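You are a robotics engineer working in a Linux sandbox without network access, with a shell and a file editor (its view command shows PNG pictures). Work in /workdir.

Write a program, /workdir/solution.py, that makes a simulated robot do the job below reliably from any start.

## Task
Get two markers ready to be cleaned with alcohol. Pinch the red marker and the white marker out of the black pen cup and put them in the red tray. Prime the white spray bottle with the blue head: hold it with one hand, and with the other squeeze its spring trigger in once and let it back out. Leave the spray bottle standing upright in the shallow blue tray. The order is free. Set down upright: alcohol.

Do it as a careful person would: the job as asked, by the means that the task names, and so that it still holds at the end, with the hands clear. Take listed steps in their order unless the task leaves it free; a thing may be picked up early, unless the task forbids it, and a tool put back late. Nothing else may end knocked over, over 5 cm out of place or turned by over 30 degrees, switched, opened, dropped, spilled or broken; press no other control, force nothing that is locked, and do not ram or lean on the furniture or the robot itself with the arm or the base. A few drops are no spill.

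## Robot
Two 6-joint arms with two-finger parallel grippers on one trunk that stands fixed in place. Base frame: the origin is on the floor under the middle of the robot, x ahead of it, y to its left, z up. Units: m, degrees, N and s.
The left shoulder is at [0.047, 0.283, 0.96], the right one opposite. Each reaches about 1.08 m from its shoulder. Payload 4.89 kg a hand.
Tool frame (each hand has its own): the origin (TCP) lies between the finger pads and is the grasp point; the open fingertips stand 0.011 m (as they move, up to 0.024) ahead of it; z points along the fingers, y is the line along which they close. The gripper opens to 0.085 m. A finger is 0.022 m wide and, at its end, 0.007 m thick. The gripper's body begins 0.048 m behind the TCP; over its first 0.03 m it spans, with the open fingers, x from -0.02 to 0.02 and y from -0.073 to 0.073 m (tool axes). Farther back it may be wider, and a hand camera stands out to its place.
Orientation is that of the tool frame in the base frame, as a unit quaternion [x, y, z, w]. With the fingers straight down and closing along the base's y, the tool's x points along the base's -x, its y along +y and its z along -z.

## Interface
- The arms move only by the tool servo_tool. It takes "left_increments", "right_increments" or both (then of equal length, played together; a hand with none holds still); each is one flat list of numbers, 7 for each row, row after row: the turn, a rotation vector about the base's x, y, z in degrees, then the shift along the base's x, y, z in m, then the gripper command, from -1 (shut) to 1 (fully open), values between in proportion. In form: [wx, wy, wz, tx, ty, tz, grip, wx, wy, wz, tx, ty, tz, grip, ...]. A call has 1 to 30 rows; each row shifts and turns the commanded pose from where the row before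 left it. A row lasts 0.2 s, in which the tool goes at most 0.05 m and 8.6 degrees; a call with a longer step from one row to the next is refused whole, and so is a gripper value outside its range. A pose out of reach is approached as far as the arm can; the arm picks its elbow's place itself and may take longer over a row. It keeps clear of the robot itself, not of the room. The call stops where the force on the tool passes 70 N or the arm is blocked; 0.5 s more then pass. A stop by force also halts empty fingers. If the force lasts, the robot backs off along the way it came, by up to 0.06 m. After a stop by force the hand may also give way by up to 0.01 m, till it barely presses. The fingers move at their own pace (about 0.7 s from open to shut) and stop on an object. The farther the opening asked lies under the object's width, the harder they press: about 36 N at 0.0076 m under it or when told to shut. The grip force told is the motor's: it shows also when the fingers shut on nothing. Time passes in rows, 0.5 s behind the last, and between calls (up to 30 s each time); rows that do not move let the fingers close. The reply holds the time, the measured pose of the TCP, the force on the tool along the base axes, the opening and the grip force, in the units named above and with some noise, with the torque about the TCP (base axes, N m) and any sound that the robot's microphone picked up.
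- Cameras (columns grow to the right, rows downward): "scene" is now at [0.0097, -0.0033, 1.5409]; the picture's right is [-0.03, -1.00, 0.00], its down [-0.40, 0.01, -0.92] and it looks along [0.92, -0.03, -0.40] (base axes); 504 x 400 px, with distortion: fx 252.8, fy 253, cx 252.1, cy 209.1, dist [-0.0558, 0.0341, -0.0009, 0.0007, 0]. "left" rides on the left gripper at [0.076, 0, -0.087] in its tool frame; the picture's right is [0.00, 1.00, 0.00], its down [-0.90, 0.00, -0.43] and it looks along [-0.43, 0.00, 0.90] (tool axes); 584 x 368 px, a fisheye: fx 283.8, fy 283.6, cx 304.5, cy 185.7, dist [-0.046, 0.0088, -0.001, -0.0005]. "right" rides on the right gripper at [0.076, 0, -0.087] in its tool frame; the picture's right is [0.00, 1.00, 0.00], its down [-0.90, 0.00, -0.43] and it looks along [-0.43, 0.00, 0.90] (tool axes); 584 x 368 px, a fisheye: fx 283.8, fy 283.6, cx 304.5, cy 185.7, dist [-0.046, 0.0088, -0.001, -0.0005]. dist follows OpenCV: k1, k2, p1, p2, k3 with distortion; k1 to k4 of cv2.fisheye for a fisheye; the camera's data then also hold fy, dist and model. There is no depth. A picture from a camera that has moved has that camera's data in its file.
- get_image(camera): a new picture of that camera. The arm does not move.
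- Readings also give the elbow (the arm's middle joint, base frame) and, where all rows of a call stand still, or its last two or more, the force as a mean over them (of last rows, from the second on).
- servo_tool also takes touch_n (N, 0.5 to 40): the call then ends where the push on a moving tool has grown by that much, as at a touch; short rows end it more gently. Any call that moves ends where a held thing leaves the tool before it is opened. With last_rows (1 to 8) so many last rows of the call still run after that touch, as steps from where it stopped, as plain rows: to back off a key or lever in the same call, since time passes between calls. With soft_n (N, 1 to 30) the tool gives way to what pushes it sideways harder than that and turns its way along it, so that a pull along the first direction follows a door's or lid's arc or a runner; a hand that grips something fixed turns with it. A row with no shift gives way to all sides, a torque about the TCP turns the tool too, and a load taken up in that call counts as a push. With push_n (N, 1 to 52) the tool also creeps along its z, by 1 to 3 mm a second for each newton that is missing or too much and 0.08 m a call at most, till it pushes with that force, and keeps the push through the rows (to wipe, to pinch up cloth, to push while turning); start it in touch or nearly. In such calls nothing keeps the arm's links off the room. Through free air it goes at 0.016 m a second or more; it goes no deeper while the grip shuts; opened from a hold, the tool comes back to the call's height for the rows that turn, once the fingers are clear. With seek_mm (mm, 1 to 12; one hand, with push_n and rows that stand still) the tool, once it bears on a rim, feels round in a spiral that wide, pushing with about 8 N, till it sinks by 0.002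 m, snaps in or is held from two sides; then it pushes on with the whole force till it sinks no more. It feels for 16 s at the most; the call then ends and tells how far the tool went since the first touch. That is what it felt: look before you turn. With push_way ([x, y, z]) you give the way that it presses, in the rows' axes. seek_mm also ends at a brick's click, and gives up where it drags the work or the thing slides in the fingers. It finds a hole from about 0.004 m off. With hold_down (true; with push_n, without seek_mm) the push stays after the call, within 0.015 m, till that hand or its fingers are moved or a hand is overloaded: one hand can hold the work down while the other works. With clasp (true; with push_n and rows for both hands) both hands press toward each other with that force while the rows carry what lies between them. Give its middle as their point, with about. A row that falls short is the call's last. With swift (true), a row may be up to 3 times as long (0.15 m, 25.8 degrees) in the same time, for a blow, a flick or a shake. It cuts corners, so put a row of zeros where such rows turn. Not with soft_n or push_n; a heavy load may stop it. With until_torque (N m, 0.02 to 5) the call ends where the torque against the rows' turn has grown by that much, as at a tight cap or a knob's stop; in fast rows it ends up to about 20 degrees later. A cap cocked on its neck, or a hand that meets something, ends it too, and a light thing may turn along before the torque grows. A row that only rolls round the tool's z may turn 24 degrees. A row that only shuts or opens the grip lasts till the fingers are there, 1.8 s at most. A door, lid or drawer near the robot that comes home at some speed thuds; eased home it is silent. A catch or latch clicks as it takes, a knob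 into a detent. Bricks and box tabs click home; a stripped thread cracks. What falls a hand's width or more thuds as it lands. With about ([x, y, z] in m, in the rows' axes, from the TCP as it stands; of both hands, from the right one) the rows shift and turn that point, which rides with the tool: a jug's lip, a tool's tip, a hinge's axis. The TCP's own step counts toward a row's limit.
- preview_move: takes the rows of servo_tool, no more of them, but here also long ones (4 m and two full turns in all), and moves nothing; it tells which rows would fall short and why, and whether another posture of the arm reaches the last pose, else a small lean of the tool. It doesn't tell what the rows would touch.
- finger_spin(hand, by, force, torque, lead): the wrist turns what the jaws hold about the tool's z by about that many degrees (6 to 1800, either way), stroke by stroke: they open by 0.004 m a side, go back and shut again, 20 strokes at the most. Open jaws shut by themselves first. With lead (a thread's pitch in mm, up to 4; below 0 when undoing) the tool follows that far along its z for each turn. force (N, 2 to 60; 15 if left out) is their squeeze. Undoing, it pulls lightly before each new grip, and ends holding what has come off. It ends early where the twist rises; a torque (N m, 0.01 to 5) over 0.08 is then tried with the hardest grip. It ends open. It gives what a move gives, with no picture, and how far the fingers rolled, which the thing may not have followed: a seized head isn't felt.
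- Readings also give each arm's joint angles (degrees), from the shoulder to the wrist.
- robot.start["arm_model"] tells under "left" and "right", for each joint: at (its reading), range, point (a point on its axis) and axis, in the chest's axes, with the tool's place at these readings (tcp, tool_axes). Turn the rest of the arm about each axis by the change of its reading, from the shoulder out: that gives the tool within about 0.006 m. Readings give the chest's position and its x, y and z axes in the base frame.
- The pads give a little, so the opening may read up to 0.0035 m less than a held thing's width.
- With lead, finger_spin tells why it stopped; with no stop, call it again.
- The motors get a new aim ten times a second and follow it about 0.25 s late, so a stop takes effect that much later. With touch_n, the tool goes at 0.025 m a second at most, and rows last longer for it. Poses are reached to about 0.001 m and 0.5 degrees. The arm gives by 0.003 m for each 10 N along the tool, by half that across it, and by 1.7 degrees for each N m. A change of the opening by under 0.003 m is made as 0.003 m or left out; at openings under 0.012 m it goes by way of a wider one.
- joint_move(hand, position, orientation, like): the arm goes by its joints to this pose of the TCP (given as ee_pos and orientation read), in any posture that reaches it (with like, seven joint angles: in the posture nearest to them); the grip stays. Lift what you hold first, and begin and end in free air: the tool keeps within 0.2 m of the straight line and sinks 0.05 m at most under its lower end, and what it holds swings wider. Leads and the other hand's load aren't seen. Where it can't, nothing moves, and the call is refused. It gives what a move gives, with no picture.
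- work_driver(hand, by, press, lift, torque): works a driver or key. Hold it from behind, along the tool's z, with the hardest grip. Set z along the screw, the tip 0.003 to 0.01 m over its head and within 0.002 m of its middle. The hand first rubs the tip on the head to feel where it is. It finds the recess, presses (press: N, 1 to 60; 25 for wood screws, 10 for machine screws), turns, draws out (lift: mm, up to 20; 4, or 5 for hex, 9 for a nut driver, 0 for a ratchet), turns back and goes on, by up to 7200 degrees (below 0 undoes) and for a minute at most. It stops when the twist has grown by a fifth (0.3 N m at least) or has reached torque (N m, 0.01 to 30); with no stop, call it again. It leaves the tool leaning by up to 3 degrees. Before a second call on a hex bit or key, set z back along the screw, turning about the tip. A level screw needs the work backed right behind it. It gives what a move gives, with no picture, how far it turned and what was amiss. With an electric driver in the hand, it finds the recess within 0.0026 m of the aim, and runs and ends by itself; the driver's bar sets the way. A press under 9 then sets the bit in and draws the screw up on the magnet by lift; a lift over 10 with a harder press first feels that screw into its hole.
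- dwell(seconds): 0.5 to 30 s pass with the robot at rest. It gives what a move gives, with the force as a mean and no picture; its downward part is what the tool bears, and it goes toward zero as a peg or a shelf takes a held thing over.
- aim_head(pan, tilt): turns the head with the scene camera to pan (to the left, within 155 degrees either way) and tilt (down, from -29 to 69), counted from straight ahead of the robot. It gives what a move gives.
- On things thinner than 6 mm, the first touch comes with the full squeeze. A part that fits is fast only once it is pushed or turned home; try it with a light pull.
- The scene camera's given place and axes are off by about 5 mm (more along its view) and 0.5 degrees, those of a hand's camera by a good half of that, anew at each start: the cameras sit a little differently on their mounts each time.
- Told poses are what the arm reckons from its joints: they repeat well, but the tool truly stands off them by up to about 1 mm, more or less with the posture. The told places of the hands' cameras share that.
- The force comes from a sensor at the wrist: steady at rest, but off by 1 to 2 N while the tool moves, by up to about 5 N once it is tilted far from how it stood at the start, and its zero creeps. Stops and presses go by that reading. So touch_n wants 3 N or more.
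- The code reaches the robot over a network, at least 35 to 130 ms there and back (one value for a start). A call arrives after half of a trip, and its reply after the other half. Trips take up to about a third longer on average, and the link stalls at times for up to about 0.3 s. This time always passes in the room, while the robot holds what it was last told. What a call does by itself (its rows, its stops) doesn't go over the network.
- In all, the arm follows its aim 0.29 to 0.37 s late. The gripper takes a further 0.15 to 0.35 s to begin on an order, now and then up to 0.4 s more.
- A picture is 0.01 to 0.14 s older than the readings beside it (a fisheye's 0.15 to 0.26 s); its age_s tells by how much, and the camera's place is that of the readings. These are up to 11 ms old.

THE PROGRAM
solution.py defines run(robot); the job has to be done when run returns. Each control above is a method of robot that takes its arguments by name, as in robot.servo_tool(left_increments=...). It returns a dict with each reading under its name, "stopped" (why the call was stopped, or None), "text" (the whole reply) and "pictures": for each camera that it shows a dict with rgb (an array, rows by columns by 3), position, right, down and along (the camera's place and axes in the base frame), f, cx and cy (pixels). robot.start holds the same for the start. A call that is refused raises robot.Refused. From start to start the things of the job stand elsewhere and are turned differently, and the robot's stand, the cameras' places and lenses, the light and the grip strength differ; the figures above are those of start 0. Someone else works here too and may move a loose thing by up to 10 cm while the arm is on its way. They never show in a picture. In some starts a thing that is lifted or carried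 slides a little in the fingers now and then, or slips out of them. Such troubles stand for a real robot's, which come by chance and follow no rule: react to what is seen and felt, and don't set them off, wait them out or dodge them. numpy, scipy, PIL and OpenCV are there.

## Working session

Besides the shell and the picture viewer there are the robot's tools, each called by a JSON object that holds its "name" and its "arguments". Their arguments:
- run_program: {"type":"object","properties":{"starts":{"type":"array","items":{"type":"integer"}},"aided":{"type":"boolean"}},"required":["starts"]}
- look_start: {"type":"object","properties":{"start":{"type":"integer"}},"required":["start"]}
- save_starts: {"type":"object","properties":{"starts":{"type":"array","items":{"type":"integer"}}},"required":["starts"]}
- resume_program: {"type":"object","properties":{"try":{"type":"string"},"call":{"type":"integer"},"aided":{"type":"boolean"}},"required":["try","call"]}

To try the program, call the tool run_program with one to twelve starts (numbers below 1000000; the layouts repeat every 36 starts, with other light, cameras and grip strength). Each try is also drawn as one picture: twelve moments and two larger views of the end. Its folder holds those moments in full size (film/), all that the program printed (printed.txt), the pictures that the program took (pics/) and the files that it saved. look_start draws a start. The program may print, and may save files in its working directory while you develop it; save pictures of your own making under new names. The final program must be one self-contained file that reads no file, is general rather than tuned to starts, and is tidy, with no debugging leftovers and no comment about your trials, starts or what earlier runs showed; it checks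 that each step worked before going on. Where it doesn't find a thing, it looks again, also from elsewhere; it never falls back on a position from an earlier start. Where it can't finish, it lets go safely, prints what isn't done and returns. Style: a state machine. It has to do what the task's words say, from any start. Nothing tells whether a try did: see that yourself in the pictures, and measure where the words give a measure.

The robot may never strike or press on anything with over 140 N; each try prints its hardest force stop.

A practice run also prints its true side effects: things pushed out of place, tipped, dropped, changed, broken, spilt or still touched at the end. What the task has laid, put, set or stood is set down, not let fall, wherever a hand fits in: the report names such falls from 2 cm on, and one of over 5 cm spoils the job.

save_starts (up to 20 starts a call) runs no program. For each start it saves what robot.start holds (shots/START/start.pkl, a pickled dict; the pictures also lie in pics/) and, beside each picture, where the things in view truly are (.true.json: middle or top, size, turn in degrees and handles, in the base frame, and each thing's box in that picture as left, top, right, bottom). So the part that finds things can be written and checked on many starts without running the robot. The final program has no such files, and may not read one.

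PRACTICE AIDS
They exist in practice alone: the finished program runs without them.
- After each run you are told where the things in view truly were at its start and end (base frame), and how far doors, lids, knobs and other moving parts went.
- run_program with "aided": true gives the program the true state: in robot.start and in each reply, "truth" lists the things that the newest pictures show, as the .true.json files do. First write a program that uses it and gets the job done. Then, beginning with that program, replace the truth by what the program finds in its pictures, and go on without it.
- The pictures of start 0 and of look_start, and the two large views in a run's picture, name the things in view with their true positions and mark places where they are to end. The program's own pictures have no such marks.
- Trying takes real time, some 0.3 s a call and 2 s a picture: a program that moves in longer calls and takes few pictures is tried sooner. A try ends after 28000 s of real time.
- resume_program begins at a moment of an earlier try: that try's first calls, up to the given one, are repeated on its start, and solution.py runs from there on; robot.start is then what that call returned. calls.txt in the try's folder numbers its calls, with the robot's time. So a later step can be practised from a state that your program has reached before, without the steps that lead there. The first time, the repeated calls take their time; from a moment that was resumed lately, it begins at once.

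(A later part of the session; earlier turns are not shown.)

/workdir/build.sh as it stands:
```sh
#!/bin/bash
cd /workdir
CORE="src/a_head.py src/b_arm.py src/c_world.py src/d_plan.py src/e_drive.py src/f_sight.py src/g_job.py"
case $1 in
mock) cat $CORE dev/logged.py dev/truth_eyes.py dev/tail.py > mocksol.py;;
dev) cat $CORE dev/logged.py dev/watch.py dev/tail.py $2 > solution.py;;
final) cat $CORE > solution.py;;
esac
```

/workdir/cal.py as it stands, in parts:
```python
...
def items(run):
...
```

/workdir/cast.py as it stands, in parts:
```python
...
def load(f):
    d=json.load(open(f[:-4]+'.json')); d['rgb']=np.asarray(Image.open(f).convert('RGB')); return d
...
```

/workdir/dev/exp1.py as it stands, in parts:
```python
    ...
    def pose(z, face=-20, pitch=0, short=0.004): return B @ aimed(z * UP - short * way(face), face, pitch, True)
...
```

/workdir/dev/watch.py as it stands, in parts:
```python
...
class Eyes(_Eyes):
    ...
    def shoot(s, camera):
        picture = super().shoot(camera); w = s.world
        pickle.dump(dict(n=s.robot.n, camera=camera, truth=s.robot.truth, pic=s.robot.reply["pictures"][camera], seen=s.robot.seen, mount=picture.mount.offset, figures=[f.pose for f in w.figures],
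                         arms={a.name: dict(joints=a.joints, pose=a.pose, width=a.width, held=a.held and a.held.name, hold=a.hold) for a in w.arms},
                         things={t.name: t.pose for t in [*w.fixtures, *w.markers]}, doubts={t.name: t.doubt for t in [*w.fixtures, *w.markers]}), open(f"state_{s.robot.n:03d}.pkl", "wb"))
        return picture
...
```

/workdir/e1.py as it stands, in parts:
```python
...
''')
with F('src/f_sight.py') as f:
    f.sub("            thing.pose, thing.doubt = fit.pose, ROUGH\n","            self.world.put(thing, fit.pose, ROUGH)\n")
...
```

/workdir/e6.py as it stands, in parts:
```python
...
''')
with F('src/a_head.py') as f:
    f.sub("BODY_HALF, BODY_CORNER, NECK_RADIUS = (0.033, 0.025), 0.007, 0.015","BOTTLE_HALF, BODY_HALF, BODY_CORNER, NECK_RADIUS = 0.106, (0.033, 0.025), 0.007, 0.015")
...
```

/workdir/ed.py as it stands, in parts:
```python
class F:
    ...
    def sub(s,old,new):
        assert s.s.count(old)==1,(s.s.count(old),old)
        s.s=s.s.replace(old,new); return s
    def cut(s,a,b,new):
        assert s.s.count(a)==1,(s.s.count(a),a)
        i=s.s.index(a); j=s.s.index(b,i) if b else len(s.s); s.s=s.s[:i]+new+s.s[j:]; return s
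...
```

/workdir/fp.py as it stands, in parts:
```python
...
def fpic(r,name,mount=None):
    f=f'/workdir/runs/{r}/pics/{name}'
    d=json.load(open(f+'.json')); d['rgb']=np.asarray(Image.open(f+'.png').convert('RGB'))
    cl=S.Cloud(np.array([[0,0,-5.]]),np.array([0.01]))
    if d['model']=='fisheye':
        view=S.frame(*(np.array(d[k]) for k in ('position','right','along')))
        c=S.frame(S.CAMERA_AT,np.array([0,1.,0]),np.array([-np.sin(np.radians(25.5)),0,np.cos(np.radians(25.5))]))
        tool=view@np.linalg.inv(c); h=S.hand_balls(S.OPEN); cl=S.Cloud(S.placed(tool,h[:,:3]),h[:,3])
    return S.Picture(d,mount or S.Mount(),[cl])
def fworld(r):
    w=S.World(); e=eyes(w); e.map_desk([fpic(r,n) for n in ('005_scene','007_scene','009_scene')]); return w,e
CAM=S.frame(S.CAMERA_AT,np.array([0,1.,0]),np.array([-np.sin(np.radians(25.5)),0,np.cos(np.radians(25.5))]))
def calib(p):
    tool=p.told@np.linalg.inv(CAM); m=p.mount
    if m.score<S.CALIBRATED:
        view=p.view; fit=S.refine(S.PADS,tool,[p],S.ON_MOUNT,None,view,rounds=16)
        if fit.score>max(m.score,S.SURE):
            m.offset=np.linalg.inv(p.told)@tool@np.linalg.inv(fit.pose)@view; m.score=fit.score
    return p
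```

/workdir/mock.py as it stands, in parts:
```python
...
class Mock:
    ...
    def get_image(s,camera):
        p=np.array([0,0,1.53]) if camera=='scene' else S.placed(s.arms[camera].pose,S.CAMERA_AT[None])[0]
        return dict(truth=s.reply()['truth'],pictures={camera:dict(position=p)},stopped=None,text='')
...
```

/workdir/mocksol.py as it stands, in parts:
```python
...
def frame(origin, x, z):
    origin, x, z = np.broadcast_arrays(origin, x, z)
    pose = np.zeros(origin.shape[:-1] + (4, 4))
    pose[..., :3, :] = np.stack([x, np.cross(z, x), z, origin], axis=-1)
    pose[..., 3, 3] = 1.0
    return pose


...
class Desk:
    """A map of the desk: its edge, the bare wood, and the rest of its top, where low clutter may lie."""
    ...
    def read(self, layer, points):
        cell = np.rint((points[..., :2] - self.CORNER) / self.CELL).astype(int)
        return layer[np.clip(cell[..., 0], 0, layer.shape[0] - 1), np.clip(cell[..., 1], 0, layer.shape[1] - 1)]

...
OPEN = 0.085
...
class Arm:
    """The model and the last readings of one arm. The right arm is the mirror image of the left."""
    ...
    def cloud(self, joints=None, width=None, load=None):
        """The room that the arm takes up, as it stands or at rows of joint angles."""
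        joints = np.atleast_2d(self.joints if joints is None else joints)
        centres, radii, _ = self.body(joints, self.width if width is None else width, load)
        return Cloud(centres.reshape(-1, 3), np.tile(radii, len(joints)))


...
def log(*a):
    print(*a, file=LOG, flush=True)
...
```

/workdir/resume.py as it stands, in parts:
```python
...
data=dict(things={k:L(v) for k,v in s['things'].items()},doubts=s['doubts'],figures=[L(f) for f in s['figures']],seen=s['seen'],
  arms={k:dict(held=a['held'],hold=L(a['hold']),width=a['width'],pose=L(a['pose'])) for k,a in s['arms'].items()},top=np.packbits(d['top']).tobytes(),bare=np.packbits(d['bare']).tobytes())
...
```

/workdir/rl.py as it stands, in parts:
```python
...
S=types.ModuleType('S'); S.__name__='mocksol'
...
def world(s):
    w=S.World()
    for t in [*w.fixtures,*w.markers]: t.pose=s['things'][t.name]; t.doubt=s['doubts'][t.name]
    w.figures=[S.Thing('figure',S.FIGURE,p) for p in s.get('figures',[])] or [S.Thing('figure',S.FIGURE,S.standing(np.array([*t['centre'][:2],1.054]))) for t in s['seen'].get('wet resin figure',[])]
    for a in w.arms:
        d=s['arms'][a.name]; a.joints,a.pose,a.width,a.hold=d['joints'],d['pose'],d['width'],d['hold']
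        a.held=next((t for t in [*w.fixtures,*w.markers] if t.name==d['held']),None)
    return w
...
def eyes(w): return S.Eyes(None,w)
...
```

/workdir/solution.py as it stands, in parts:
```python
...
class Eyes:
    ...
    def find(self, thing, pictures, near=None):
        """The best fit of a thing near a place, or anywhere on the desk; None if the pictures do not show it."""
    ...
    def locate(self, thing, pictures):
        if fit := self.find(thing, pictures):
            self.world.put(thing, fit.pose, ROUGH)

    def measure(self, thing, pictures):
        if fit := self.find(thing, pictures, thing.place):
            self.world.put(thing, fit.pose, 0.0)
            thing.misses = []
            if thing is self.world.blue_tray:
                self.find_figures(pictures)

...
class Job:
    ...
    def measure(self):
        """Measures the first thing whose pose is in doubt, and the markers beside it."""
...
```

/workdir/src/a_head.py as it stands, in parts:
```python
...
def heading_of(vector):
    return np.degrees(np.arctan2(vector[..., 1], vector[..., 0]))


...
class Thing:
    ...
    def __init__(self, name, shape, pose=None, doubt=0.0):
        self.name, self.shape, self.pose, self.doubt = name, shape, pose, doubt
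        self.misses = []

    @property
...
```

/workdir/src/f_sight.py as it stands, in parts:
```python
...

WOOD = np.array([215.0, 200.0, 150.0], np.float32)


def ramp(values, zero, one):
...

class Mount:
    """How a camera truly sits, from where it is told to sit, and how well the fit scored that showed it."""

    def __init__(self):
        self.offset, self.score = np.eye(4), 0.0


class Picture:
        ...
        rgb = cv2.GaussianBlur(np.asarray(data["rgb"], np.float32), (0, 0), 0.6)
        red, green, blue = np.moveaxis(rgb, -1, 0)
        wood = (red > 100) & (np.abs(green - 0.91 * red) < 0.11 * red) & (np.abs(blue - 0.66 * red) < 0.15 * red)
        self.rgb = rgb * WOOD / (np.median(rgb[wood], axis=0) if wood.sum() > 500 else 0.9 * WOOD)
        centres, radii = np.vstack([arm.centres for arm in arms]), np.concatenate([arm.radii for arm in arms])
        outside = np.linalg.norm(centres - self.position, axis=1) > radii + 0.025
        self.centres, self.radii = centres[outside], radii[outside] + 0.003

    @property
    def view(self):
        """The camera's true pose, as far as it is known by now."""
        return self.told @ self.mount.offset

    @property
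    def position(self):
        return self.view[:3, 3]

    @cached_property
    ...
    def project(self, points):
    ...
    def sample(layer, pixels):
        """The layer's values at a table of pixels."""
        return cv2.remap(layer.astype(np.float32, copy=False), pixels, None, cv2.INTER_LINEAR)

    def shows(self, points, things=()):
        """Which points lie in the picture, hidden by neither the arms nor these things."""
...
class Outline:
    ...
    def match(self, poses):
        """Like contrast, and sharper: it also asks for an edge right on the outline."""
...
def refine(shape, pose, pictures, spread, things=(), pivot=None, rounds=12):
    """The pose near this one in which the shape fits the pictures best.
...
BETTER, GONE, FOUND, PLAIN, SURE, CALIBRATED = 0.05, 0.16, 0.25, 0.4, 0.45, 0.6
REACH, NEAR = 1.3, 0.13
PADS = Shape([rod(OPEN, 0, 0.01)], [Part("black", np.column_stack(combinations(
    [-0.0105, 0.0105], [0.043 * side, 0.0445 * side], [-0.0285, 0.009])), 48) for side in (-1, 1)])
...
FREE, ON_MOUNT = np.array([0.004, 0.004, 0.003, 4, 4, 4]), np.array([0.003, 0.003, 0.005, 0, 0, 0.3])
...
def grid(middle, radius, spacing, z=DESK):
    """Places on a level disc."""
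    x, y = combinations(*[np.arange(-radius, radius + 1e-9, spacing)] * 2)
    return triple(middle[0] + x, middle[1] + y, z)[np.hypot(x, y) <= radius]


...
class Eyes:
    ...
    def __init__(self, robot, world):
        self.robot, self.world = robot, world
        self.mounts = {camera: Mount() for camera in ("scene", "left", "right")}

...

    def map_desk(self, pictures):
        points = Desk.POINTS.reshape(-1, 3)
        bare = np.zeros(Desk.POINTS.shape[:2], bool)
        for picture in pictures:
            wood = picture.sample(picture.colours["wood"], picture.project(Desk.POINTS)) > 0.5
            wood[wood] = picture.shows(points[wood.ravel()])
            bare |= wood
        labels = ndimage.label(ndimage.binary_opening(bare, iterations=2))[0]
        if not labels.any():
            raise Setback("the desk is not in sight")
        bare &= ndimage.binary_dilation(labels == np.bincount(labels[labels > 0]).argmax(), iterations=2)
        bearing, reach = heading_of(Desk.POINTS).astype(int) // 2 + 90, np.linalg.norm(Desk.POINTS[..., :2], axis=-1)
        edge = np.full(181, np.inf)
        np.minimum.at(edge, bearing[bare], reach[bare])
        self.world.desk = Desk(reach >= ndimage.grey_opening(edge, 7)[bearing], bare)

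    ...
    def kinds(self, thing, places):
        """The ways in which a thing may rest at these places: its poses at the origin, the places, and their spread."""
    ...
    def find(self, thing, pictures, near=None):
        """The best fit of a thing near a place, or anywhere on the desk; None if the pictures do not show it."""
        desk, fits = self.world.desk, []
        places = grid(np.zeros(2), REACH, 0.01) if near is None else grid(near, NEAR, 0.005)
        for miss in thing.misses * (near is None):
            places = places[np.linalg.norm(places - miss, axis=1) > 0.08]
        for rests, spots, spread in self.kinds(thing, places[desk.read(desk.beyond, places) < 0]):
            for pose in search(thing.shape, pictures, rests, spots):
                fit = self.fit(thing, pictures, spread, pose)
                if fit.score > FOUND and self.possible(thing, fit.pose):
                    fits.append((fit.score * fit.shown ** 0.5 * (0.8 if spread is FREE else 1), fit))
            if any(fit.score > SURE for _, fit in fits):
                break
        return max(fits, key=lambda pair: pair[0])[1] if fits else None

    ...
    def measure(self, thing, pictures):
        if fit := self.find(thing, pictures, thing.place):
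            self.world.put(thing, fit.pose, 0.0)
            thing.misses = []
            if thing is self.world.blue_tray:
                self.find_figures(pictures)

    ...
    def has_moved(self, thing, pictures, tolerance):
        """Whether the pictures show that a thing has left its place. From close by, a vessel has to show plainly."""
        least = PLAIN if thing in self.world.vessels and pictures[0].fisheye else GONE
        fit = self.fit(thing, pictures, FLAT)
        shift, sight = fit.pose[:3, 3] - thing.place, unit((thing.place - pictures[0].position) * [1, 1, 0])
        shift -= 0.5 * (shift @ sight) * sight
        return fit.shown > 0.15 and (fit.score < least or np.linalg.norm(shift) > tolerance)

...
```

```bash
cd /workdir && python3 - <<'E'
from ed import F
with F('src/f_sight.py') as f:
    f.sub('''WOOD = np.array([215.0, 200.0, 150.0], np.float32)
''','''WOOD = np.array([215.0, 200.0, 150.0], np.float32)
WORK_AREA = np.array([point for point in Desk.POINTS[::3, ::3].reshape(-1, 3) if 0.55 < np.hypot(*point[:2]) < 1.1])
''')
    f.cut('class Mount:','    @property\n    def view','''class Camera:
    """What is learnt of a camera: how it truly sits on its mount, and which colour it gives the desk's wood."""

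    def __init__(self):
        self.offset, self.offset_score = np.eye(4), 0.0
        self.samples = WOOD[None]

    def balance(self, rgb, samples):
        """Takes out the colour cast. Samples are seen where the desk may be; of them, the bright ones are wood."""
        self.samples = np.vstack([self.samples, samples])
        light = self.samples.sum(axis=1)
        rgb = rgb * WOOD / np.median(self.samples[light > 0.6 * np.percentile(light, 90)], axis=0)
        red, green, blue = np.moveaxis(rgb, -1, 0)
        wood = (red > 110) & (np.abs(green - 0.92 * red) < 0.11 * red) & (np.abs(blue - 0.67 * red) < 0.15 * red)
        return rgb * WOOD / np.median(rgb[wood], axis=0) if wood.sum() > 500 else rgb


class Picture:
    """A picture with its colours balanced on the desk's wood, and the balls of the arms as they stood."""

    def __init__(self, data, camera, arms):
        self.told, self.camera = frame(*(np.array(data[key]) for key in ("position", "right", "along"))), camera
        self.focal, self.centre = np.array([data["f"], data["fy"]]), np.array([data["cx"], data["cy"]])
        self.distortion, self.fisheye = data["dist"], data["model"] == "fisheye"
        centres, radii = np.vstack([arm.centres for arm in arms]), np.concatenate([arm.radii for arm in arms])
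        outside = np.linalg.norm(centres - self.position, axis=1) > radii + 0.025
        self.centres, self.radii = centres[outside], radii[outside] + 0.003
        self.rgb = cv2.GaussianBlur(np.asarray(data["rgb"], np.float32), (0, 0), 0.6)
        samples = self.sample(self.rgb, self.project(WORK_AREA[None]))[0]
        self.rgb = camera.balance(self.rgb, samples[self.shows(WORK_AREA)])

''')
    f.sub("return self.told @ self.mount.offset","return self.told @ self.camera.offset")
    f.cut("        self.mounts = {camera","    def map_desk",'''        self.cameras = {name: Camera() for name in ("scene", "left", "right")}

    def shoot(self, name):
        """A new picture. Where it shows the open fingers' pads, they tell how the camera sits on its hand."""
        arms, camera = self.world.arms, self.cameras[name]
        picture = Picture(self.robot.get_image(camera=name)["pictures"][name], camera, [arm.cloud() for arm in arms])
        for arm in arms:
            if arm.name == name and arm.width > OPEN - 0.001 and camera.offset_score < CALIBRATED:
                view = picture.view
                fit = refine(PADS, arm.pose, [picture], ON_MOUNT, None, view, rounds=16)
                if fit.score > max(camera.offset_score, SURE):
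                    camera.offset = np.linalg.inv(picture.told) @ arm.pose @ np.linalg.inv(fit.pose) @ view
                    camera.offset_score = fit.score
        return picture

''')
    f.sub('''        places = grid(np.zeros(2), REACH, 0.01) if near is None else grid(near, NEAR, 0.005)
        for miss in thing.misses * (near is None):
            places = places[np.linalg.norm(places - miss, axis=1) > 0.08]
        for rests, spots, spread in self.kinds(thing, places[desk.read(desk.beyond, places) < 0]):
''','''        if near is None:
            places = grid(np.zeros(2), REACH, 0.01)
            places = places[desk.read(desk.beyond, places) < 0.03]
            for miss in thing.misses:
                places = places[np.linalg.norm(places - miss, axis=1) > 0.08]
        else:
            places = grid(near, NEAR, 0.005)
        for rests, spots, spread in self.kinds(thing, places):
''')
E
sed -i 's/picture\.mount\.offset/picture.camera.offset/' dev/watch.py; sed -i 's/S\.Mount()/S.Camera()/g; s/p\.mount/p.camera/; s/m\.score/m.offset_score/g' rl.py fp.py; grep -n "ount" dev/*.py mock.py resume.py | grep -v "count\|arm.mount" | cut -c1-160
cat runs/0{15,16,19,24}_*/log.txt | grep "\* measure" | python3 -c "
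import sys,re,collections
d=collections.defaultdict(list)
for l in sys.stdin:
    m=re.match(r'  \* measure ([a-z ]+) \[.* ([\d.]+)/([\d.]+)',l)
    if m: d[m[1]].append(float(m[2]))
for k,v in sorted(d.items()): print(k,len(v),sorted(v)[:8],sorted(v)[len(v)//2])
"
```

```text
dev/watch.py:23:        pickle.dump(dict(n=s.robot.n, camera=camera, truth=s.robot.truth, pic=s.robot.reply["pictures"][camera], seen=s.robot.seen, mount=pictur
blue tray 42 [0.51, 0.51, 0.52, 0.54, 0.55, 0.56, 0.56, 0.57] 0.66
figure 84 [0.39, 0.39, 0.39, 0.39, 0.39, 0.4, 0.4, 0.4] 0.47
pen cup 45 [0.54, 0.56, 0.56, 0.56, 0.57, 0.58, 0.59, 0.59] 0.67
red marker 118 [0.36, 0.38, 0.43, 0.43, 0.46, 0.48, 0.48, 0.48] 0.71
red tray 41 [0.67, 0.69, 0.71, 0.72, 0.73, 0.73, 0.75, 0.76] 0.79
spray bottle 133 [0.32, 0.33, 0.34, 0.34, 0.34, 0.35, 0.36, 0.36] 0.45
white marker 102 [0.41, 0.48, 0.55, 0.57, 0.58, 0.59, 0.61, 0.62] 0.78
```

```bash
cd /workdir && python3 - <<'E'
from ed import F
with F('src/a_head.py') as f:
    f.sub('''        self.misses = []
''','''        self.score, self.misses = 0.0, []  # How well it fitted when measured, and where it was looked for in vain.
''')
with F('src/f_sight.py') as f:
    f.sub('''            thing.misses = []
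''','''            thing.score, thing.misses = fit.score, []
''')
    f.sub("least = PLAIN if thing in self.world.vessels and pictures[0].fisheye else GONE","least = min(PLAIN, 0.7 * thing.score) if thing in self.world.vessels and pictures[0].fisheye else GONE")
E
cat > tq.py <<'E'
"""locate and measure on stored pictures under made-up colour casts and exposures"""
from rl import *
import sys
from multiprocessing import Pool
def one(job):
    d,seed=job; rnd=np.random.default_rng([seed,int(d.split('start')[1])]); out=[]
    gains={c:(np.exp(rnd.uniform(-1,1,3)*[0.22,0.06,0.2])*np.exp(rnd.uniform(-0.4,0.15)) if seed else np.ones(3)) for c in ('scene','left','right')}
    cams={c:S.Camera() for c in gains}; cur=[]; desk=None; done=set()
    L=open(d+'/log.txt').read().split('\n'); st=None
    for l in L:
        if l.startswith('=='): st=l[3:]; cur=[]
        m=re.match(r'  \[(\d+)\] get_image',l)
        if m:
            s=pickle.load(open(f'{d}/state_{int(m[1]):03d}.pkl','rb')); c=s['camera']; cams[c].offset=s['mount']
            data=dict(s['pic']); data['rgb']=np.clip(np.asarray(data['rgb'])*gains[c],0,255).astype(np.uint8)
            cur.append(S.Picture(data,cams[c],[S.Arm(n).cloud(a['joints'],a['width']) for n,a in s['arms'].items()])); w=None
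        m=re.match(r'  \* (locate|measure) ([a-z ]+) \[([-\d., ]+)\] z\[.*\] y(-?\d+) ([\d.]+)',l)
        if m and m[2]!='figure' and (m[1]=='measure' or st=='search' and len(cur)==3):
            if w is None:
                w=world(s); e=eyes(w)
                if desk is None:
                    e.map_desk(cur); desk=w.desk; old=np.load(d+'/desk.npz'); near=np.linalg.norm(S.Desk.POINTS[...,:2],axis=-1)<1.2
                    out.append((d[5:],seed,'desk','',int(((old['top']!=(desk.beyond<0))&near).sum()),int(((old['bare']!=(desk.room>0))&near).sum()),0,0))
                w.desk=desk
            t=next(t for t in w.fixtures+w.markers if t.name==m[2]); ref=np.array(eval(m[3]))
            getattr(e,m[1])(t,cur) if t.pose is not None or m[1]=='locate' else None
            ok=t.pose is not None and (t.measured or m[1]=='locate')
            dy=(S.heading_of(t.pose[:3,0])-int(m[4])+90)%180-90 if ok and 'marker' not in t.name and 'cup' not in t.name else 0
            out.append((d[5:],seed,m[1],m[2],1000*np.linalg.norm(t.place-ref) if ok else 999,abs(dy),t.score,float(m[5])))
            if m[1]=='measure' and t is w.blue_tray: out.append((d[5:],seed,'figs','',len(w.figures),0,0,0))
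    return out
if __name__=='__main__':
    ds=[(d,s) for pat in sys.argv[2:] for d in sorted(glob.glob(f'runs/{pat}*')) for s in eval(sys.argv[1])]
    with Pool(2) as p: R=sum(p.map(one,ds,1),[])
    pickle.dump(R,open('tq.pkl','wb'))
    for key in sorted({(r[1]>0,*r[2:4]) for r in R}):
        A=[r for r in R if (r[1]>0,*r[2:4])==key]; a=np.array([r[4:] for r in A]); q=lambda v:np.percentile(v,[0,50,95,100]).round(1).tolist()
        print(*key,len(A),'d',q(a[:,0]),'yaw',q(a[:,1])[1:],'dscore',np.percentile(a[:,2]-a[:,3],[0,50]).round(2) if key[1]=='measure' else '',max(A,key=lambda r:r[4])[:2])
E
export OMP_NUM_THREADS=1; time python3 tq.py "[0,1,2]" 016 2>&1 | tail -30
```

```text
False desk  12 d [0.0, 0.0, 5.2, 8.0] yaw [7.5, 39.7, 48.0] dscore  ('016_start85', 0)
False figs  12 d [2.0, 2.0, 2.0, 2.0] yaw [0.0, 0.0, 0.0] dscore  ('016_start76', 0)
False locate blue tray 12 d [0.2, 0.4, 1.4, 1.5] yaw [0.2, 1.2, 1.8] dscore  ('016_start84', 0)
False locate pen cup 12 d [0.2, 0.4, 0.9, 1.3] yaw [0.0, 0.0, 0.0] dscore  ('016_start87', 0)
False locate red tray 12 d [0.1, 0.4, 0.7, 0.8] yaw [0.3, 0.6, 0.8] dscore  ('016_start84', 0)
False locate spray bottle 12 d [0.1, 1.9, 11.6, 19.6] yaw [0.5, 20.2, 22.4] dscore  ('016_start85', 0)
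False measure blue tray 12 d [0.2, 0.5, 0.6, 0.6] yaw [0.1, 0.3, 0.3] dscore [-0.02 -0.  ] ('016_start79', 0)
False measure pen cup 12 d [0.1, 0.4, 0.6, 0.6] yaw [0.0, 0.0, 0.0] dscore [-0.01  0.  ] ('016_start83', 0)
False measure red marker 36 d [0.1, 0.4, 0.6, 0.7] yaw [0.0, 0.0, 0.0] dscore [-0.01 -0.  ] ('016_start78', 0)
False measure red tray 12 d [0.1, 0.4, 0.6, 0.6] yaw [0.3, 0.4, 0.5] dscore [-0.  0.] ('016_start78', 0)
False measure spray bottle 39 d [0.0, 0.4, 2.8, 3.8] yaw [0.3, 4.0, 5.2] dscore [-0.01  0.02] ('016_start76', 0)
False measure white marker 24 d [0.2, 0.5, 0.5, 0.8] yaw [0.0, 0.0, 0.0] dscore [-0.03  0.  ] ('016_start78', 0)
True desk  24 d [0.0, 1.0, 124.6, 145.0] yaw [10.0, 144.8, 233.0] dscore  ('016_start77', 1)
True figs  24 d [2.0, 2.0, 2.0, 2.0] yaw [0.0, 0.0, 0.0] dscore  ('016_start76', 1)
True locate blue tray 24 d [0.1, 0.4, 3.0, 8.3] yaw [0.2, 2.0, 4.7] dscore  ('016_start83', 1)
True locate pen cup 24 d [0.1, 0.4, 1.4, 1.7] yaw [0.0, 0.0, 0.0] dscore  ('016_start87', 1)
True locate red tray 24 d [0.1, 0.4, 0.7, 1.0] yaw [0.2, 0.8, 0.9] dscore  ('016_start76', 1)
True locate spray bottle 24 d [0.2, 1.9, 8.2, 19.8] yaw [0.7, 19.4, 21.6] dscore  ('016_start85', 2)
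True measure blue tray 24 d [0.2, 0.5, 0.6, 0.6] yaw [0.1, 0.3, 0.3] dscore [-0.04  0.  ] ('016_start79', 1)
True measure pen cup 24 d [0.1, 0.4, 0.6, 0.6] yaw [0.0, 0.0, 0.0] dscore [-0.01  0.  ] ('016_start78', 1)
True measure red marker 72 d [0.0, 0.4, 0.7, 0.7] yaw [0.0, 0.0, 0.0] dscore [-0.02  0.  ] ('016_start78', 1)
True measure red tray 24 d [0.1, 0.4, 0.6, 0.6] yaw [0.3, 0.5, 0.6] dscore [-0.  0.] ('016_start78', 2)
True measure spray bottle 78 d [0.0, 0.4, 3.0, 3.8] yaw [0.3, 4.0, 5.2] dscore [-0.08  0.01] ('016_start76', 2)
True measure white marker 48 d [0.2, 0.5, 0.6, 0.8] yaw [0.0, 0.0, 0.0] dscore [-0.03  0.  ] ('016_start78', 1)
real	9m37.286s
user	18m24.884s
sys	0m2.750s
```

```bash
cd /workdir && cat > t.py <<'E'
from fp import *
r='025_start110'; w,e=fworld(r); d=w.desk
print('beyond at tray',d.read(d.beyond,np.array([0.634,0.419,1.05])))
c=S.Camera(); sc=[fpic(r,n,c) for n in ('005_scene','007_scene','009_scene')]
for t in w.fixtures: e.locate(t,sc); print(t.name,t.place,S.heading_of(t.pose[:3,0]))
m=S.Camera(); ps=[calib(fpic(r,n,m)) for n in ('022_left','025_left','027_left')]
e.measure(w.red_tray,ps); print(w.red_tray.place,S.heading_of(w.red_tray.pose[:3,0]),w.red_tray.score)
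ps=[calib(fpic(r,n,m)) for n in ('149_left','151_left','153_left')]
f=e.find(w.markers[1],ps,np.array([0.626,0.433,1.06])); print(f.score,f.pose[:3,3])
E
python3 t.py; ./build.sh dev; tail -20 solution.py | head -30
```

```text
beyond at tray -0.161245154965971
spray bottle [0.895 0.032 1.05 ] -53.36078548598294
red tray [0.635 0.421 1.05 ] 34.908112637761576
pen cup [0.811 0.18  1.05 ] 0.0
blue tray [ 0.714 -0.285  1.05 ] 125.72376765367271
[0.634 0.418 1.05 ] 35.25299190045757 0.80664665
0.56789917 [0.627 0.431 1.061]
    import time
    job = Job(Logged(robot))
    job.driver.robot.world = job.world; job.eyes.job = job
    for state in State:
        name = state.name.lower()
        if hasattr(job, name):
            def wrap(f, name=name):
                def g():
                    log("==", name); t = time.process_time()
                    try:
                        r = f()
                        if name == "take_bottle": g = job.grip; log(f"grip{g.arm.name[0]}{g.pose[2, 3] * 1000:.0f}/{heading_of(g.pose[:3, 2]):.0f}" + "N" * (g.opening < OPEN) + "F" * g.fetches)
                        return r
                    except Setback as e: log("SETBACK", e); log("   LAST", job.driver.robot.reply.get("text", "").replace("\n", " / ")[:1500]); raise
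                    finally: log("   cpu %.1f" % (time.process_time() - t))
                return g
            setattr(job, name, wrap(getattr(job, name)))
    if 'restore' in globals(): restore(job)
    job.run()
    return job
```

{"name": "run_program", "arguments": {"starts": [1144,1151,1019,1040,1027,1075,1039,1023,101,104,105], "aided": true}}

```text
start 1144: the program ran to its end; ended at 553 s after 183 calls; force stops 0; side effects: none; picture: runs/034_start1144/film.png
truly, at the start (base frame, m): alcohol sprayer middle [1.02, -0.145, 1.156], turned -78.0 degrees; alcohol sprayer trigger middle [1.014, -0.116, 1.217], turned to -0.0 degrees (shut 0.0, open 20.0); drip tray top [0.69, -0.309, 1.054], turned 138.0 degrees; marker pen middle [0.774, 0.13, 1.129], turned 0.0 degrees; red tray middle [0.852, 0.509, 1.067], turned 111.0 degrees; marker pen middle [0.753, 0.142, 1.129], turned 0.0 degrees
truly, at the end (base frame, m): alcohol sprayer middle [0.706, -0.311, 1.16], turned -139.0 degrees; alcohol sprayer trigger middle [0.729, -0.291, 1.221], turned to -0.0 degrees (shut 0.0, open 20.0); drip tray top [0.69, -0.309, 1.054], turned 138.0 degrees; marker pen middle [0.865, 0.514, 1.061], turned 22.0 degrees; red tray middle [0.852, 0.509, 1.067], turned 111.0 degrees; marker pen middle [0.832, 0.502, 1.061], turned -161.0 degrees
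truly, parts that move: alcohol sprayer trigger turns from 0 (shut) to 20 (open) degrees: -0 at the start, -0 to 20 on the way, -0 at the end
Both markers lie in the red tray, and the primed spray bottle stands in the blue tray.

start 1151: the program ran to its end; ended at 551 s after 185 calls; force stops 0; side effects: none; picture: runs/034_start1151/film.png
truly, at the start (base frame, m): alcohol sprayer middle [0.991, -0.094, 1.156], turned -64.0 degrees; alcohol sprayer trigger middle [0.978, -0.067, 1.217], turned to -0.0 degrees (shut 0.0, open 20.0); drip tray top [0.597, -0.298, 1.054], turned -153.0 degrees; marker pen middle [0.774, 0.18, 1.129], turned 0.0 degrees; red tray middle [0.809, 0.522, 1.067], turned -98.0 degrees; marker pen middle [0.753, 0.192, 1.129], turned 0.0 degrees; wet resin figure middle [0.561, -0.316, 1.08], turned 27.0 degrees; drip tray middle [0.597, -0.298, 1.062], turned -153.0 degrees; wet resin figure middle [0.651, -0.271, 1.08], turned 27.0 degrees; pen cup middle [0.76, 0.18, 1.097], turned 0.0 degrees
truly, at the end (base frame, m): alcohol sprayer middle [0.603, -0.287, 1.16], turned -63.0 degrees; alcohol sprayer trigger middle [0.589, -0.26, 1.221], turned to -0.0 degrees (shut 0.0, open 20.0); drip tray top [0.597, -0.298, 1.054], turned -153.0 degrees; marker pen middle [0.792, 0.525, 1.061], turned -24.0 degrees; red tray middle [0.809, 0.521, 1.067], turned -98.0 degrees; marker pen middle [0.831, 0.519, 1.061], turned -9.0 degrees; wet resin figure middle [0.561, -0.316, 1.08], turned 27.0 degrees
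truly, parts that move: alcohol sprayer trigger turns from 0 (shut) to 20 (open) degrees: -0 at the start, -0 to 20 on the way, -0 at the end
Both markers lie in the red tray, and the primed spray bottle stands in the blue tray.

start 1019: the program ran to its end; ended at 739 s after 233 calls; force stops 0; side effects: none; picture: runs/034_start1019/film.png
truly, at the start (base frame, m): alcohol sprayer middle [0.909, 0.225, 1.156], turned -102.0 degrees; alcohol sprayer trigger middle [0.915, 0.254, 1.217], turned to -0.0 degrees (shut 0.0, open 20.0); drip tray top [0.725, -0.295, 1.054], turned -160.0 degrees; marker pen middle [0.824, 0.18, 1.129], turned 0.0 degrees; red tray middle [0.709, 0.376, 1.067], turned -128.0 degrees; marker pen middle [0.803, 0.192, 1.129], turned 0.0 degrees; wet resin figure middle [0.687, -0.309, 1.08], turned 20.0 degrees; pen cup middle [0.81, 0.18, 1.097], turned 0.0 degrees
truly, at the end (base frame, m): alcohol sprayer middle [0.741, -0.304, 1.16], turned 118.0 degrees; alcohol sprayer trigger middle [0.755, -0.331, 1.221], turned to -0.0 degrees (shut 0.0, open 20.0); drip tray top [0.725, -0.295, 1.054], turned -160.0 degrees; marker pen middle [0.72, 0.364, 1.061], turned -41.0 degrees; red tray middle [0.709, 0.376, 1.067], turned -128.0 degrees; marker pen middle [0.69, 0.39, 1.061], turned 141.0 degrees
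truly, parts that move: alcohol sprayer trigger turns from 0 (shut) to 20 (open) degrees: -0 at the start, -0 to 20 on the way, -0 at the end
Both markers lie in the red tray, and the primed spray bottle stands in the blue tray.

start 1040: the program ran to its end; ended at 445 s after 154 calls; force stops 0; side effects: none; picture: runs/034_start1040/film.png
truly, at the start (base frame, m): alcohol sprayer middle [0.676, -0.159, 1.156], turned -121.0 degrees; alcohol sprayer trigger middle [0.691, -0.133, 1.217], turned to -0.0 degrees (shut 0.0, open 20.0); drip tray top [0.784, -0.477, 1.054], turned -52.0 degrees; marker pen middle [0.774, 0.08, 1.129], turned 0.0 degrees; red tray middle [0.797, 0.379, 1.067], turned -107.0 degrees; marker pen middle [0.753, 0.092, 1.129], turned 0.0 degrees; pen cup middle [0.76, 0.08, 1.097], turned 0.0 degrees
truly, at the end (base frame, m): alcohol sprayer middle [0.783, -0.464, 1.16], turned -150.0 degrees; alcohol sprayer trigger middle [0.809, -0.449, 1.221], turned to -0.0 degrees (shut 0.0, open 20.0); drip tray top [0.784, -0.477, 1.054], turned -53.0 degrees; marker pen middle [0.776, 0.385, 1.061], turned -19.0 degrees; red tray middle [0.797, 0.379, 1.067], turned -107.0 degrees; marker pen middle [0.813, 0.374, 1.061], turned -18.0 degrees
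truly, parts that move: alcohol sprayer trigger turns from 0 (shut) to 20 (open) degrees: -0 at the start, -0 to 20 on the way, -0 at the end
Both markers lie in the red tray, and the primed spray bottle stands in the blue tray.

start 1027: the program ran to its end; ended at 522 s after 176 calls; force stops 0; side effects: none; picture: runs/034_start1027/film.png
truly, at the start (base frame, m): alcohol sprayer middle [1.007, -0.018, 1.156], turned -131.0 degrees; alcohol sprayer trigger middle [1.027, 0.005, 1.217], turned to -0.0 degrees (shut 0.0, open 20.0); drip tray top [0.772, -0.464, 1.054], turned -105.0 degrees; marker pen middle [0.874, 0.13, 1.129], turned 0.0 degrees; red tray middle [0.834, 0.388, 1.067], turned 44.0 degrees; marker pen middle [0.853, 0.142, 1.129], turned 0.0 degrees
truly, at the end (base frame, m): alcohol sprayer middle [0.782, -0.456, 1.16], turned 165.0 degrees; alcohol sprayer trigger middle [0.811, -0.464, 1.221], turned to -0.0 degrees (shut 0.0, open 20.0); drip tray top [0.772, -0.464, 1.054], turned -105.0 degrees; marker pen middle [0.847, 0.372, 1.061], turned 137.0 degrees; red tray middle [0.834, 0.388, 1.067], turned 44.0 degrees; marker pen middle [0.816, 0.406, 1.061], turned -48.0 degrees
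truly, parts that move: alcohol sprayer trigger turns from 0 (shut) to 20 (open) degrees: -0 at the start, -0 to 20 on the way, -0 at the end
Both markers lie in the red tray, and the primed spray bottle stands in the blue tray.

start 1075: the program ran to its end; ended at 457 s after 152 calls; force stops 0; side effects: none; picture: runs/034_start1075/film.png
truly, at the start (base frame, m): alcohol sprayer middle [0.885, -0.135, 1.156], turned 178.0 degrees; alcohol sprayer trigger middle [0.915, -0.137, 1.217], turned to -0.0 degrees (shut 0.0, open 20.0); drip tray top [0.807, -0.311, 1.054], turned 74.0 degrees; marker pen middle [0.824, 0.13, 1.129], turned 0.0 degrees; red tray middle [0.874, 0.364, 1.067], turned -136.0 degrees; marker pen middle [0.803, 0.142, 1.129], turned 0.0 degrees
truly, at the end (base frame, m): alcohol sprayer middle [0.811, -0.323, 1.16], turned 171.0 degrees; alcohol sprayer trigger middle [0.841, -0.328, 1.221], turned to -0.0 degrees (shut 0.0, open 20.0); drip tray top [0.807, -0.311, 1.054], turned 74.0 degrees; marker pen middle [0.889, 0.349, 1.061], turned -48.0 degrees; red tray middle [0.874, 0.364, 1.067], turned -136.0 degrees; marker pen middle [0.862, 0.375, 1.061], turned -47.0 degrees
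truly, parts that move: alcohol sprayer trigger turns from 0 (shut) to 20 (open) degrees: -0 at the start, -0 to 20 on the way, -0 at the end
Both markers lie in the red tray, and the primed spray bottle stands in the blue tray.

start 1039: the program ran to its end; ended at 443 s after 154 calls; force stops 0; side effects: none; picture: runs/034_start1039/film.png
truly, at the start (base frame, m): alcohol sprayer middle [0.885, -0.135, 1.156], turned 178.0 degrees; alcohol sprayer trigger middle [0.915, -0.137, 1.217], turned to -0.0 degrees (shut 0.0, open 20.0); drip tray top [0.807, -0.311, 1.054], turned 74.0 degrees; marker pen middle [0.824, 0.13, 1.129], turned 0.0 degrees; red tray middle [0.874, 0.364, 1.067], turned -136.0 degrees; marker pen middle [0.803, 0.142, 1.129], turned 0.0 degrees
truly, at the end (base frame, m): alcohol sprayer middle [0.809, -0.322, 1.16], turned 172.0 degrees; alcohol sprayer trigger middle [0.838, -0.327, 1.221], turned to -0.0 degrees (shut 0.0, open 20.0); drip tray top [0.807, -0.311, 1.054], turned 74.0 degrees; marker pen middle [0.888, 0.349, 1.061], turned -48.0 degrees; red tray middle [0.874, 0.364, 1.067], turned -136.0 degrees; marker pen middle [0.862, 0.374, 1.061], turned -48.0 degrees
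truly, parts that move: alcohol sprayer trigger turns from 0 (shut) to 20 (open) degrees: -0 at the start, -0 to 20 on the way, -0 at the end
Both markers lie in the red tray, and the primed spray bottle stands in the blue tray.

start 1023: the program ran to its end; ended at 532 s after 177 calls; force stops 0; side effects: none; picture: runs/034_start1023/film.png
truly, at the start (base frame, m): alcohol sprayer middle [0.755, -0.086, 1.156], turned 56.0 degrees; alcohol sprayer trigger middle [0.738, -0.11, 1.217], turned to -0.0 degrees (shut 0.0, open 20.0); marker pen middle [0.774, 0.18, 1.129], turned 0.0 degrees; red tray middle [0.688, 0.432, 1.067], turned 87.0 degrees; marker pen middle [0.753, 0.192, 1.129], turned 0.0 degrees
truly, at the end (base frame, m): alcohol sprayer middle [0.897, -0.29, 1.16], turned 71.0 degrees; alcohol sprayer trigger middle [0.887, -0.318, 1.221], turned to -0.0 degrees (shut 0.0, open 20.0); drip tray top [0.907, -0.286, 1.054], turned -12.0 degrees; marker pen middle [0.71, 0.43, 1.061], turned -5.0 degrees; red tray middle [0.688, 0.432, 1.067], turned 87.0 degrees; marker pen middle [0.668, 0.432, 1.061], turned -3.0 degrees
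truly, parts that move: alcohol sprayer trigger turns from 0 (shut) to 20 (open) degrees: -0 at the start, -0 to 20 on the way, -0 at the end
Both markers lie in the red tray, and the primed spray bottle stands in the blue tray.

start 101: the program ran to its end; ended at 730 s after 235 calls; force stops 0; side effects: none; picture: runs/034_start101/film.png
truly, at the start (base frame, m): alcohol sprayer middle [0.762, -0.055, 1.156], turned 142.0 degrees; alcohol sprayer trigger middle [0.786, -0.073, 1.217], turned to -0.0 degrees (shut 0.0, open 20.0); drip tray top [0.928, -0.327, 1.054], turned -133.0 degrees; marker pen middle [0.774, 0.18, 1.129], turned 0.0 degrees; red tray middle [0.649, 0.497, 1.067], turned -50.0 degrees; marker pen middle [0.753, 0.192, 1.129], turned 0.0 degrees; pen cup middle [0.76, 0.18, 1.097], turned 0.0 degrees
truly, at the end (base frame, m): alcohol sprayer middle [0.943, -0.325, 1.16], turned 129.0 degrees; alcohol sprayer trigger middle [0.962, -0.348, 1.221], turned to -0.0 degrees (shut 0.0, open 20.0); drip tray top [0.928, -0.327, 1.054], turned -133.0 degrees; marker pen middle [0.629, 0.481, 1.061], turned 28.0 degrees; red tray middle [0.649, 0.497, 1.067], turned -50.0 degrees; marker pen middle [0.662, 0.507, 1.061], turned 40.0 degrees
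truly, parts that move: alcohol sprayer trigger turns from 0 (shut) to 20 (open) degrees: -0 at the start, -0 to 20 on the way, -0 at the end
LAY_MARKER: the red marker slipped out of the left hand
PUT_ASIDE: the bottle had to be put back
Both markers lie in the red tray, and the primed spray bottle stands in the blue tray.

start 104: the program ran to its end; ended at 553 s after 180 calls; force stops 0; side effects: none; picture: runs/034_start104/film.png
truly, at the start (base frame, m): alcohol sprayer middle [0.676, -0.159, 1.156], turned -121.0 degrees; alcohol sprayer trigger middle [0.691, -0.133, 1.217], turned to -0.0 degrees (shut 0.0, open 20.0); drip tray top [0.784, -0.477, 1.054], turned -52.0 degrees; marker pen middle [0.774, 0.08, 1.129], turned 0.0 degrees; red tray middle [0.797, 0.379, 1.067], turned -107.0 degrees; marker pen middle [0.753, 0.092, 1.129], turned 0.0 degrees; pen cup middle [0.76, 0.08, 1.097], turned 0.0 degrees
truly, at the end (base frame, m): alcohol sprayer middle [0.785, -0.466, 1.16], turned -150.0 degrees; alcohol sprayer trigger middle [0.811, -0.451, 1.221], turned to -0.0 degrees (shut 0.0, open 20.0); drip tray top [0.784, -0.477, 1.054], turned -53.0 degrees; marker pen middle [0.777, 0.387, 1.061], turned -20.0 degrees; red tray middle [0.797, 0.379, 1.067], turned -107.0 degrees; marker pen middle [0.813, 0.374, 1.061], turned -18.0 degrees
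truly, parts that move: alcohol sprayer trigger turns from 0 (shut) to 20 (open) degrees: -0 at the start, -0 to 20 on the way, -0 at the end
Both markers lie in the red tray, and the primed spray bottle stands in the blue tray.

start 105: the program ran to its end; ended at 562 s after 184 calls; force stops 0; side effects: none; picture: runs/034_start105/film.png
truly, at the start (base frame, m): alcohol sprayer middle [0.995, -0.18, 1.156], turned 87.0 degrees; alcohol sprayer trigger middle [0.993, -0.21, 1.217], turned to -0.0 degrees (shut 0.0, open 20.0); drip tray top [0.693, -0.291, 1.054], turned -129.0 degrees; marker pen middle [0.824, 0.13, 1.129], turned 0.0 degrees; red tray middle [1.006, 0.425, 1.067], turned 61.0 degrees; marker pen middle [0.803, 0.142, 1.129], turned 0.0 degrees; wet resin figure middle [0.668, -0.322, 1.08], turned 51.0 degrees
truly, at the end (base frame, m): alcohol sprayer middle [0.704, -0.29, 1.16], turned 133.0 degrees; alcohol sprayer trigger middle [0.725, -0.312, 1.221], turned to -0.0 degrees (shut 0.0, open 20.0); drip tray top [0.693, -0.291, 1.054], turned -129.0 degrees; marker pen middle [0.986, 0.436, 1.061], turned -29.0 degrees; red tray middle [1.006, 0.425, 1.067], turned 62.0 degrees; marker pen middle [1.02, 0.413, 1.061], turned -43.0 degrees
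truly, parts that move: alcohol sprayer trigger turns from 0 (shut) to 20 (open) degrees: -0 at the start, -0 to 20 on the way, -0 at the end
Both markers lie in the red tray, and the primed spray bottle stands in the blue tray.
```

```bash
cd /workdir && cat lg.sh && ./lg.sh 034 "SETBACK|hold slide [1-9]" | cut -c1-220; echo; cat runs/034_*/log.txt | grep "\* measure" | python3 -c "
import sys,re,collections
d=collections.defaultdict(list)
for l in sys.stdin:
    m=re.match(r'  \* measure ([a-z ]+) \[.* ([\d.]+)/([\d.]+) ERR .* off (\d+)',l)
    if m: d[m[1]].append((float(m[2]),int(m[4])))
for k,v in sorted(d.items()): print(k,len(v),'low scores',sorted(s for s,_ in v)[:4],'worst off',sorted(o for _,o in v)[-5:])
"
```

```text
#!/bin/bash
# lg.sh RUN [pattern]: the notable lines of the logs
for d in runs/$1_start*; do echo "#### $d"; grep -v "^  \[" $d/log.txt | grep -v "^        \|cpu\|== choose\|== survey\|LAST" | grep -E "${2:-.}" | cut -c1-${3:-190}; done
#### runs/034_start101
SETBACK the red marker slipped out of the left hand
  * hold slide 42 here 0.08 slid 0.43 swung 0.48 dist [0.25, 0.14] spray bottle [0.67, -0.13, 1.049] z[0.0, 0.0, 1.0] y-75 - ERR [-1, 4, -1] off 7
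  * hold slide 43 here 0.08 slid 0.45 swung 0.51 dist [0.25, 0.31, 0.15] spray bottle [0.671, -0.136, 1.049] z[0.01, 0.01, 1.0] y-69 - ERR [0, -2, -1] off 4
SETBACK the bottle had to be put back
#### runs/034_start1019
  * hold slide 33 here 0.13 slid 0.37 swung 0.51 dist [0.49, 0.17] spray bottle [0.888, 0.21, 1.069] z[0.13, 0.05, 0.99] y83 - ERR [-4, 2, 0] off 5
  * hold slide 33 here 0.16 slid 0.45 swung 0.55 dist [0.49, 0.63, 0.17] spray bottle [0.888, 0.212, 1.069] z[0.12, 0.04, 0.99] y83 - ERR [-2, 3, -1] off 5
  * hold slide 18 here 0.18 slid 0.52 swung 0.52 dist [0.24, 0.12] spray bottle [0.67, 0.08, 1.071] z[-0.0, 0.0, 1.0] y-45 - ERR [1, -1, -2] off 3
  * hold slide 18 here 0.19 slid 0.54 swung 0.54 dist [0.24, 0.38, 0.12] spray bottle [0.67, 0.08, 1.071] z[-0.0, -0.0, 1.0] y-45 - ERR [1, 0, -2] off 2
#### runs/034_start1023
#### runs/034_start1027
#### runs/034_start1039
#### runs/034_start104
  * hold slide 7 here 0.38 slid 0.44 swung 0.45 dist [0.62, 0.13] red marker [0.773, 0.378, 1.124] z[-0.29, -0.96, -0.0] y12 - ERR [-3, -8, 1] off 9
#### runs/034_start1040
  * hold slide 9 here 0.29 slid 0.36 swung 0.37 dist [0.63, 0.13] red marker [0.774, 0.377, 1.122] z[-0.29, -0.96, -0.0] y42 - ERR [-3, -8, 1] off 8
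#### runs/034_start105
#### runs/034_start1075
  * hold slide 8 here 0.69 slid 0.75 swung 0.77 dist [0.64, 0.13] white marker [0.869, 0.382, 1.123] z[-0.72, -0.69, 0.0] y-47 - ERR [6, 6, 1] off 9
  * hold slide 8 here 0.44 slid 0.53 swung 0.57 dist [0.64, 0.13] red marker [0.895, 0.352, 1.122] z[-0.72, -0.69, 0.0] y-130 - ERR [5, 5, 1] off 7
#### runs/034_start1144
#### runs/034_start1151
  * hold slide 9 here 0.27 slid 0.34 swung 0.34 dist [0.36, 0.14] spray bottle [0.999, -0.103, 1.098] z[0.0, -0.0, 1.0] y115 - ERR [2, 2, 9] off 10

blue tray 11 low scores [0.55, 0.57, 0.58, 0.61] worst off [2, 2, 4, 5, 5]
figure 22 low scores [0.37, 0.41, 0.41, 0.44] worst off [3, 3, 3, 3, 4]
pen cup 11 low scores [0.6, 0.62, 0.65, 0.66] worst off [1, 1, 1, 1, 2]
red marker 35 low scores [0.43, 0.47, 0.5, 0.51] worst off [3, 3, 3, 3, 4]
red tray 11 low scores [0.71, 0.72, 0.73, 0.75] worst off [2, 2, 2, 2, 3]
spray bottle 34 low scores [0.4, 0.4, 0.4, 0.42] worst off [5, 5, 5, 6, 7]
white marker 22 low scores [0.61, 0.64, 0.65, 0.67] worst off [2, 2, 2, 3, 3]
```

```bash
cd /workdir && grep -v "servo_tool\|aim_head\|cpu\|moved?\|LAST" runs/034_start101/log.txt | awk '/== take_bottle/{p=1} p' | cut -c1-200 | head -50
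```

```text
== take_bottle
  [130] joint_move t=388.4 [] L[0.5651, 0.3426, 1.6193] 0.0853/0.0 R[0.3372, -0.3558, 1.4582] 0.0853/0.1 
  [132] get_image left
        alcohol s [0.764, -0.054, 1.156] y144.0 t0 
        alcohol s [0.762, -0.053, 1.178] y146.0 t0  | HOLD [-18, 0, -1] F[1.1, 0.1, -1.1]
gripl75/0
== prime_bottle
        HOLD [-18, 0, -1] F[0.9, 0.3, -1.0]
  [137] joint_move t=410.2 [] L[0.7485, -0.0433, 1.1653] 0.05/39.7 R[0.5654, -0.3422, 1.6195] 0.0853/0.0 
        HOLD [-18, 0, -1] F[1.3, 0.4, -0.9]
        HOLD [-18, 0, -1] F[1.1, -0.1, -1.2]
        alcohol s [0.675, -0.144, 1.156] y109.0 t0  | HOLD [-41, -1, 5] F[-0.5, 2.0, 5.3]
        alcohol s [0.674, -0.144, 1.156] y109.0 t0  | HOLD [-41, -1, 5] F[-0.1, -0.8, 4.0]
  [141] get_image right
  [142] get_image left
  * hold slide 42 here 0.08 slid 0.43 swung 0.48 dist [0.25, 0.14] spray bottle [0.67, -0.13, 1.049] z[0.0, 0.0, 1.0] y-75 - ERR [-1, 4, -1] off 7
        HOLD [-41, -1, 5] F[0.8, -1.3, 5.3]
  [144] get_image right
  * hold slide 43 here 0.08 slid 0.45 swung 0.51 dist [0.25, 0.31, 0.15] spray bottle [0.671, -0.136, 1.049] z[0.01, 0.01, 1.0] y-69 - ERR [0, -2, -1] off 4
== put_aside
        HOLD [1, 0, -1] F[-0.4, 0.4, 5.0]
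  [146] get_image right
  [147] get_image left
  * hold slide 0 here 0.50 slid 0.50 swung 0.50 dist [0.29, 0.15] spray bottle [0.671, -0.136, 1.049] z[0.01, 0.01, 1.0] y-69 - ERR [-1, -2, -1] off 3
        HOLD [1, 0, -1] F[-0.7, 0.6, 6.0]
        alcohol s [0.762, -0.054, 1.195] y144.0 t1  | HOLD [0, 1, -1] F[1.0, 0.1, -0.9]
        alcohol s [0.762, -0.054, 1.169] y144.0 t1  | HOLD [1, 1, 0] F[1.1, 0.1, -0.4]
        alcohol s [0.762, -0.054, 1.156] y144.0 t1  | HOLD [0, 1, 0] F[0.9, 0.5, 2.1]
        alcohol s [0.761, -0.054, 1.156] y144.0 t0  | HOLD [0, 2, -1] F[0.7, 0.3, -0.5]
SETBACK the bottle had to be put back
== recover
== survey
  [157] get_image scene
== choose
== measure
  [159] get_image right
  [161] joint_move t=485.2 [] L[0.5468, 0.4111, 1.5304] 0.0853/0.2 R[0.4366, -0.2524, 1.4882] 0.0853/0.1 
  [163] get_image right
  [166] get_image right
  * measure spray bottle [0.755, -0.047, 1.05] z[0.0, 0.0, 1.0] y-32 0.45/0.98 ERR [2, 1, 0] off 6
== choose
== take_bottle
  [169] get_image left
        alcohol s [0.762, -0.053, 1.156] y146.0 t0 
        alcohol s [0.763, -0.053, 1.196] y146.0 t0  | HOLD [0, 0, -1] F[1.2, -0.1, -1.4]
gripl75/0
== prime_bottle
        HOLD [0, 0, -1] F[1.3, 0.0, -1.3]
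  [174] joint_move t=537.1 [] L[0.7483, -0.0436, 1.1647] 0.05/40.3 R[0.565, -0.342, 1.6196] 0.0853/0.1 
        HOLD [0, 0, -1] F[1.2, -0.1, -1.4]
```

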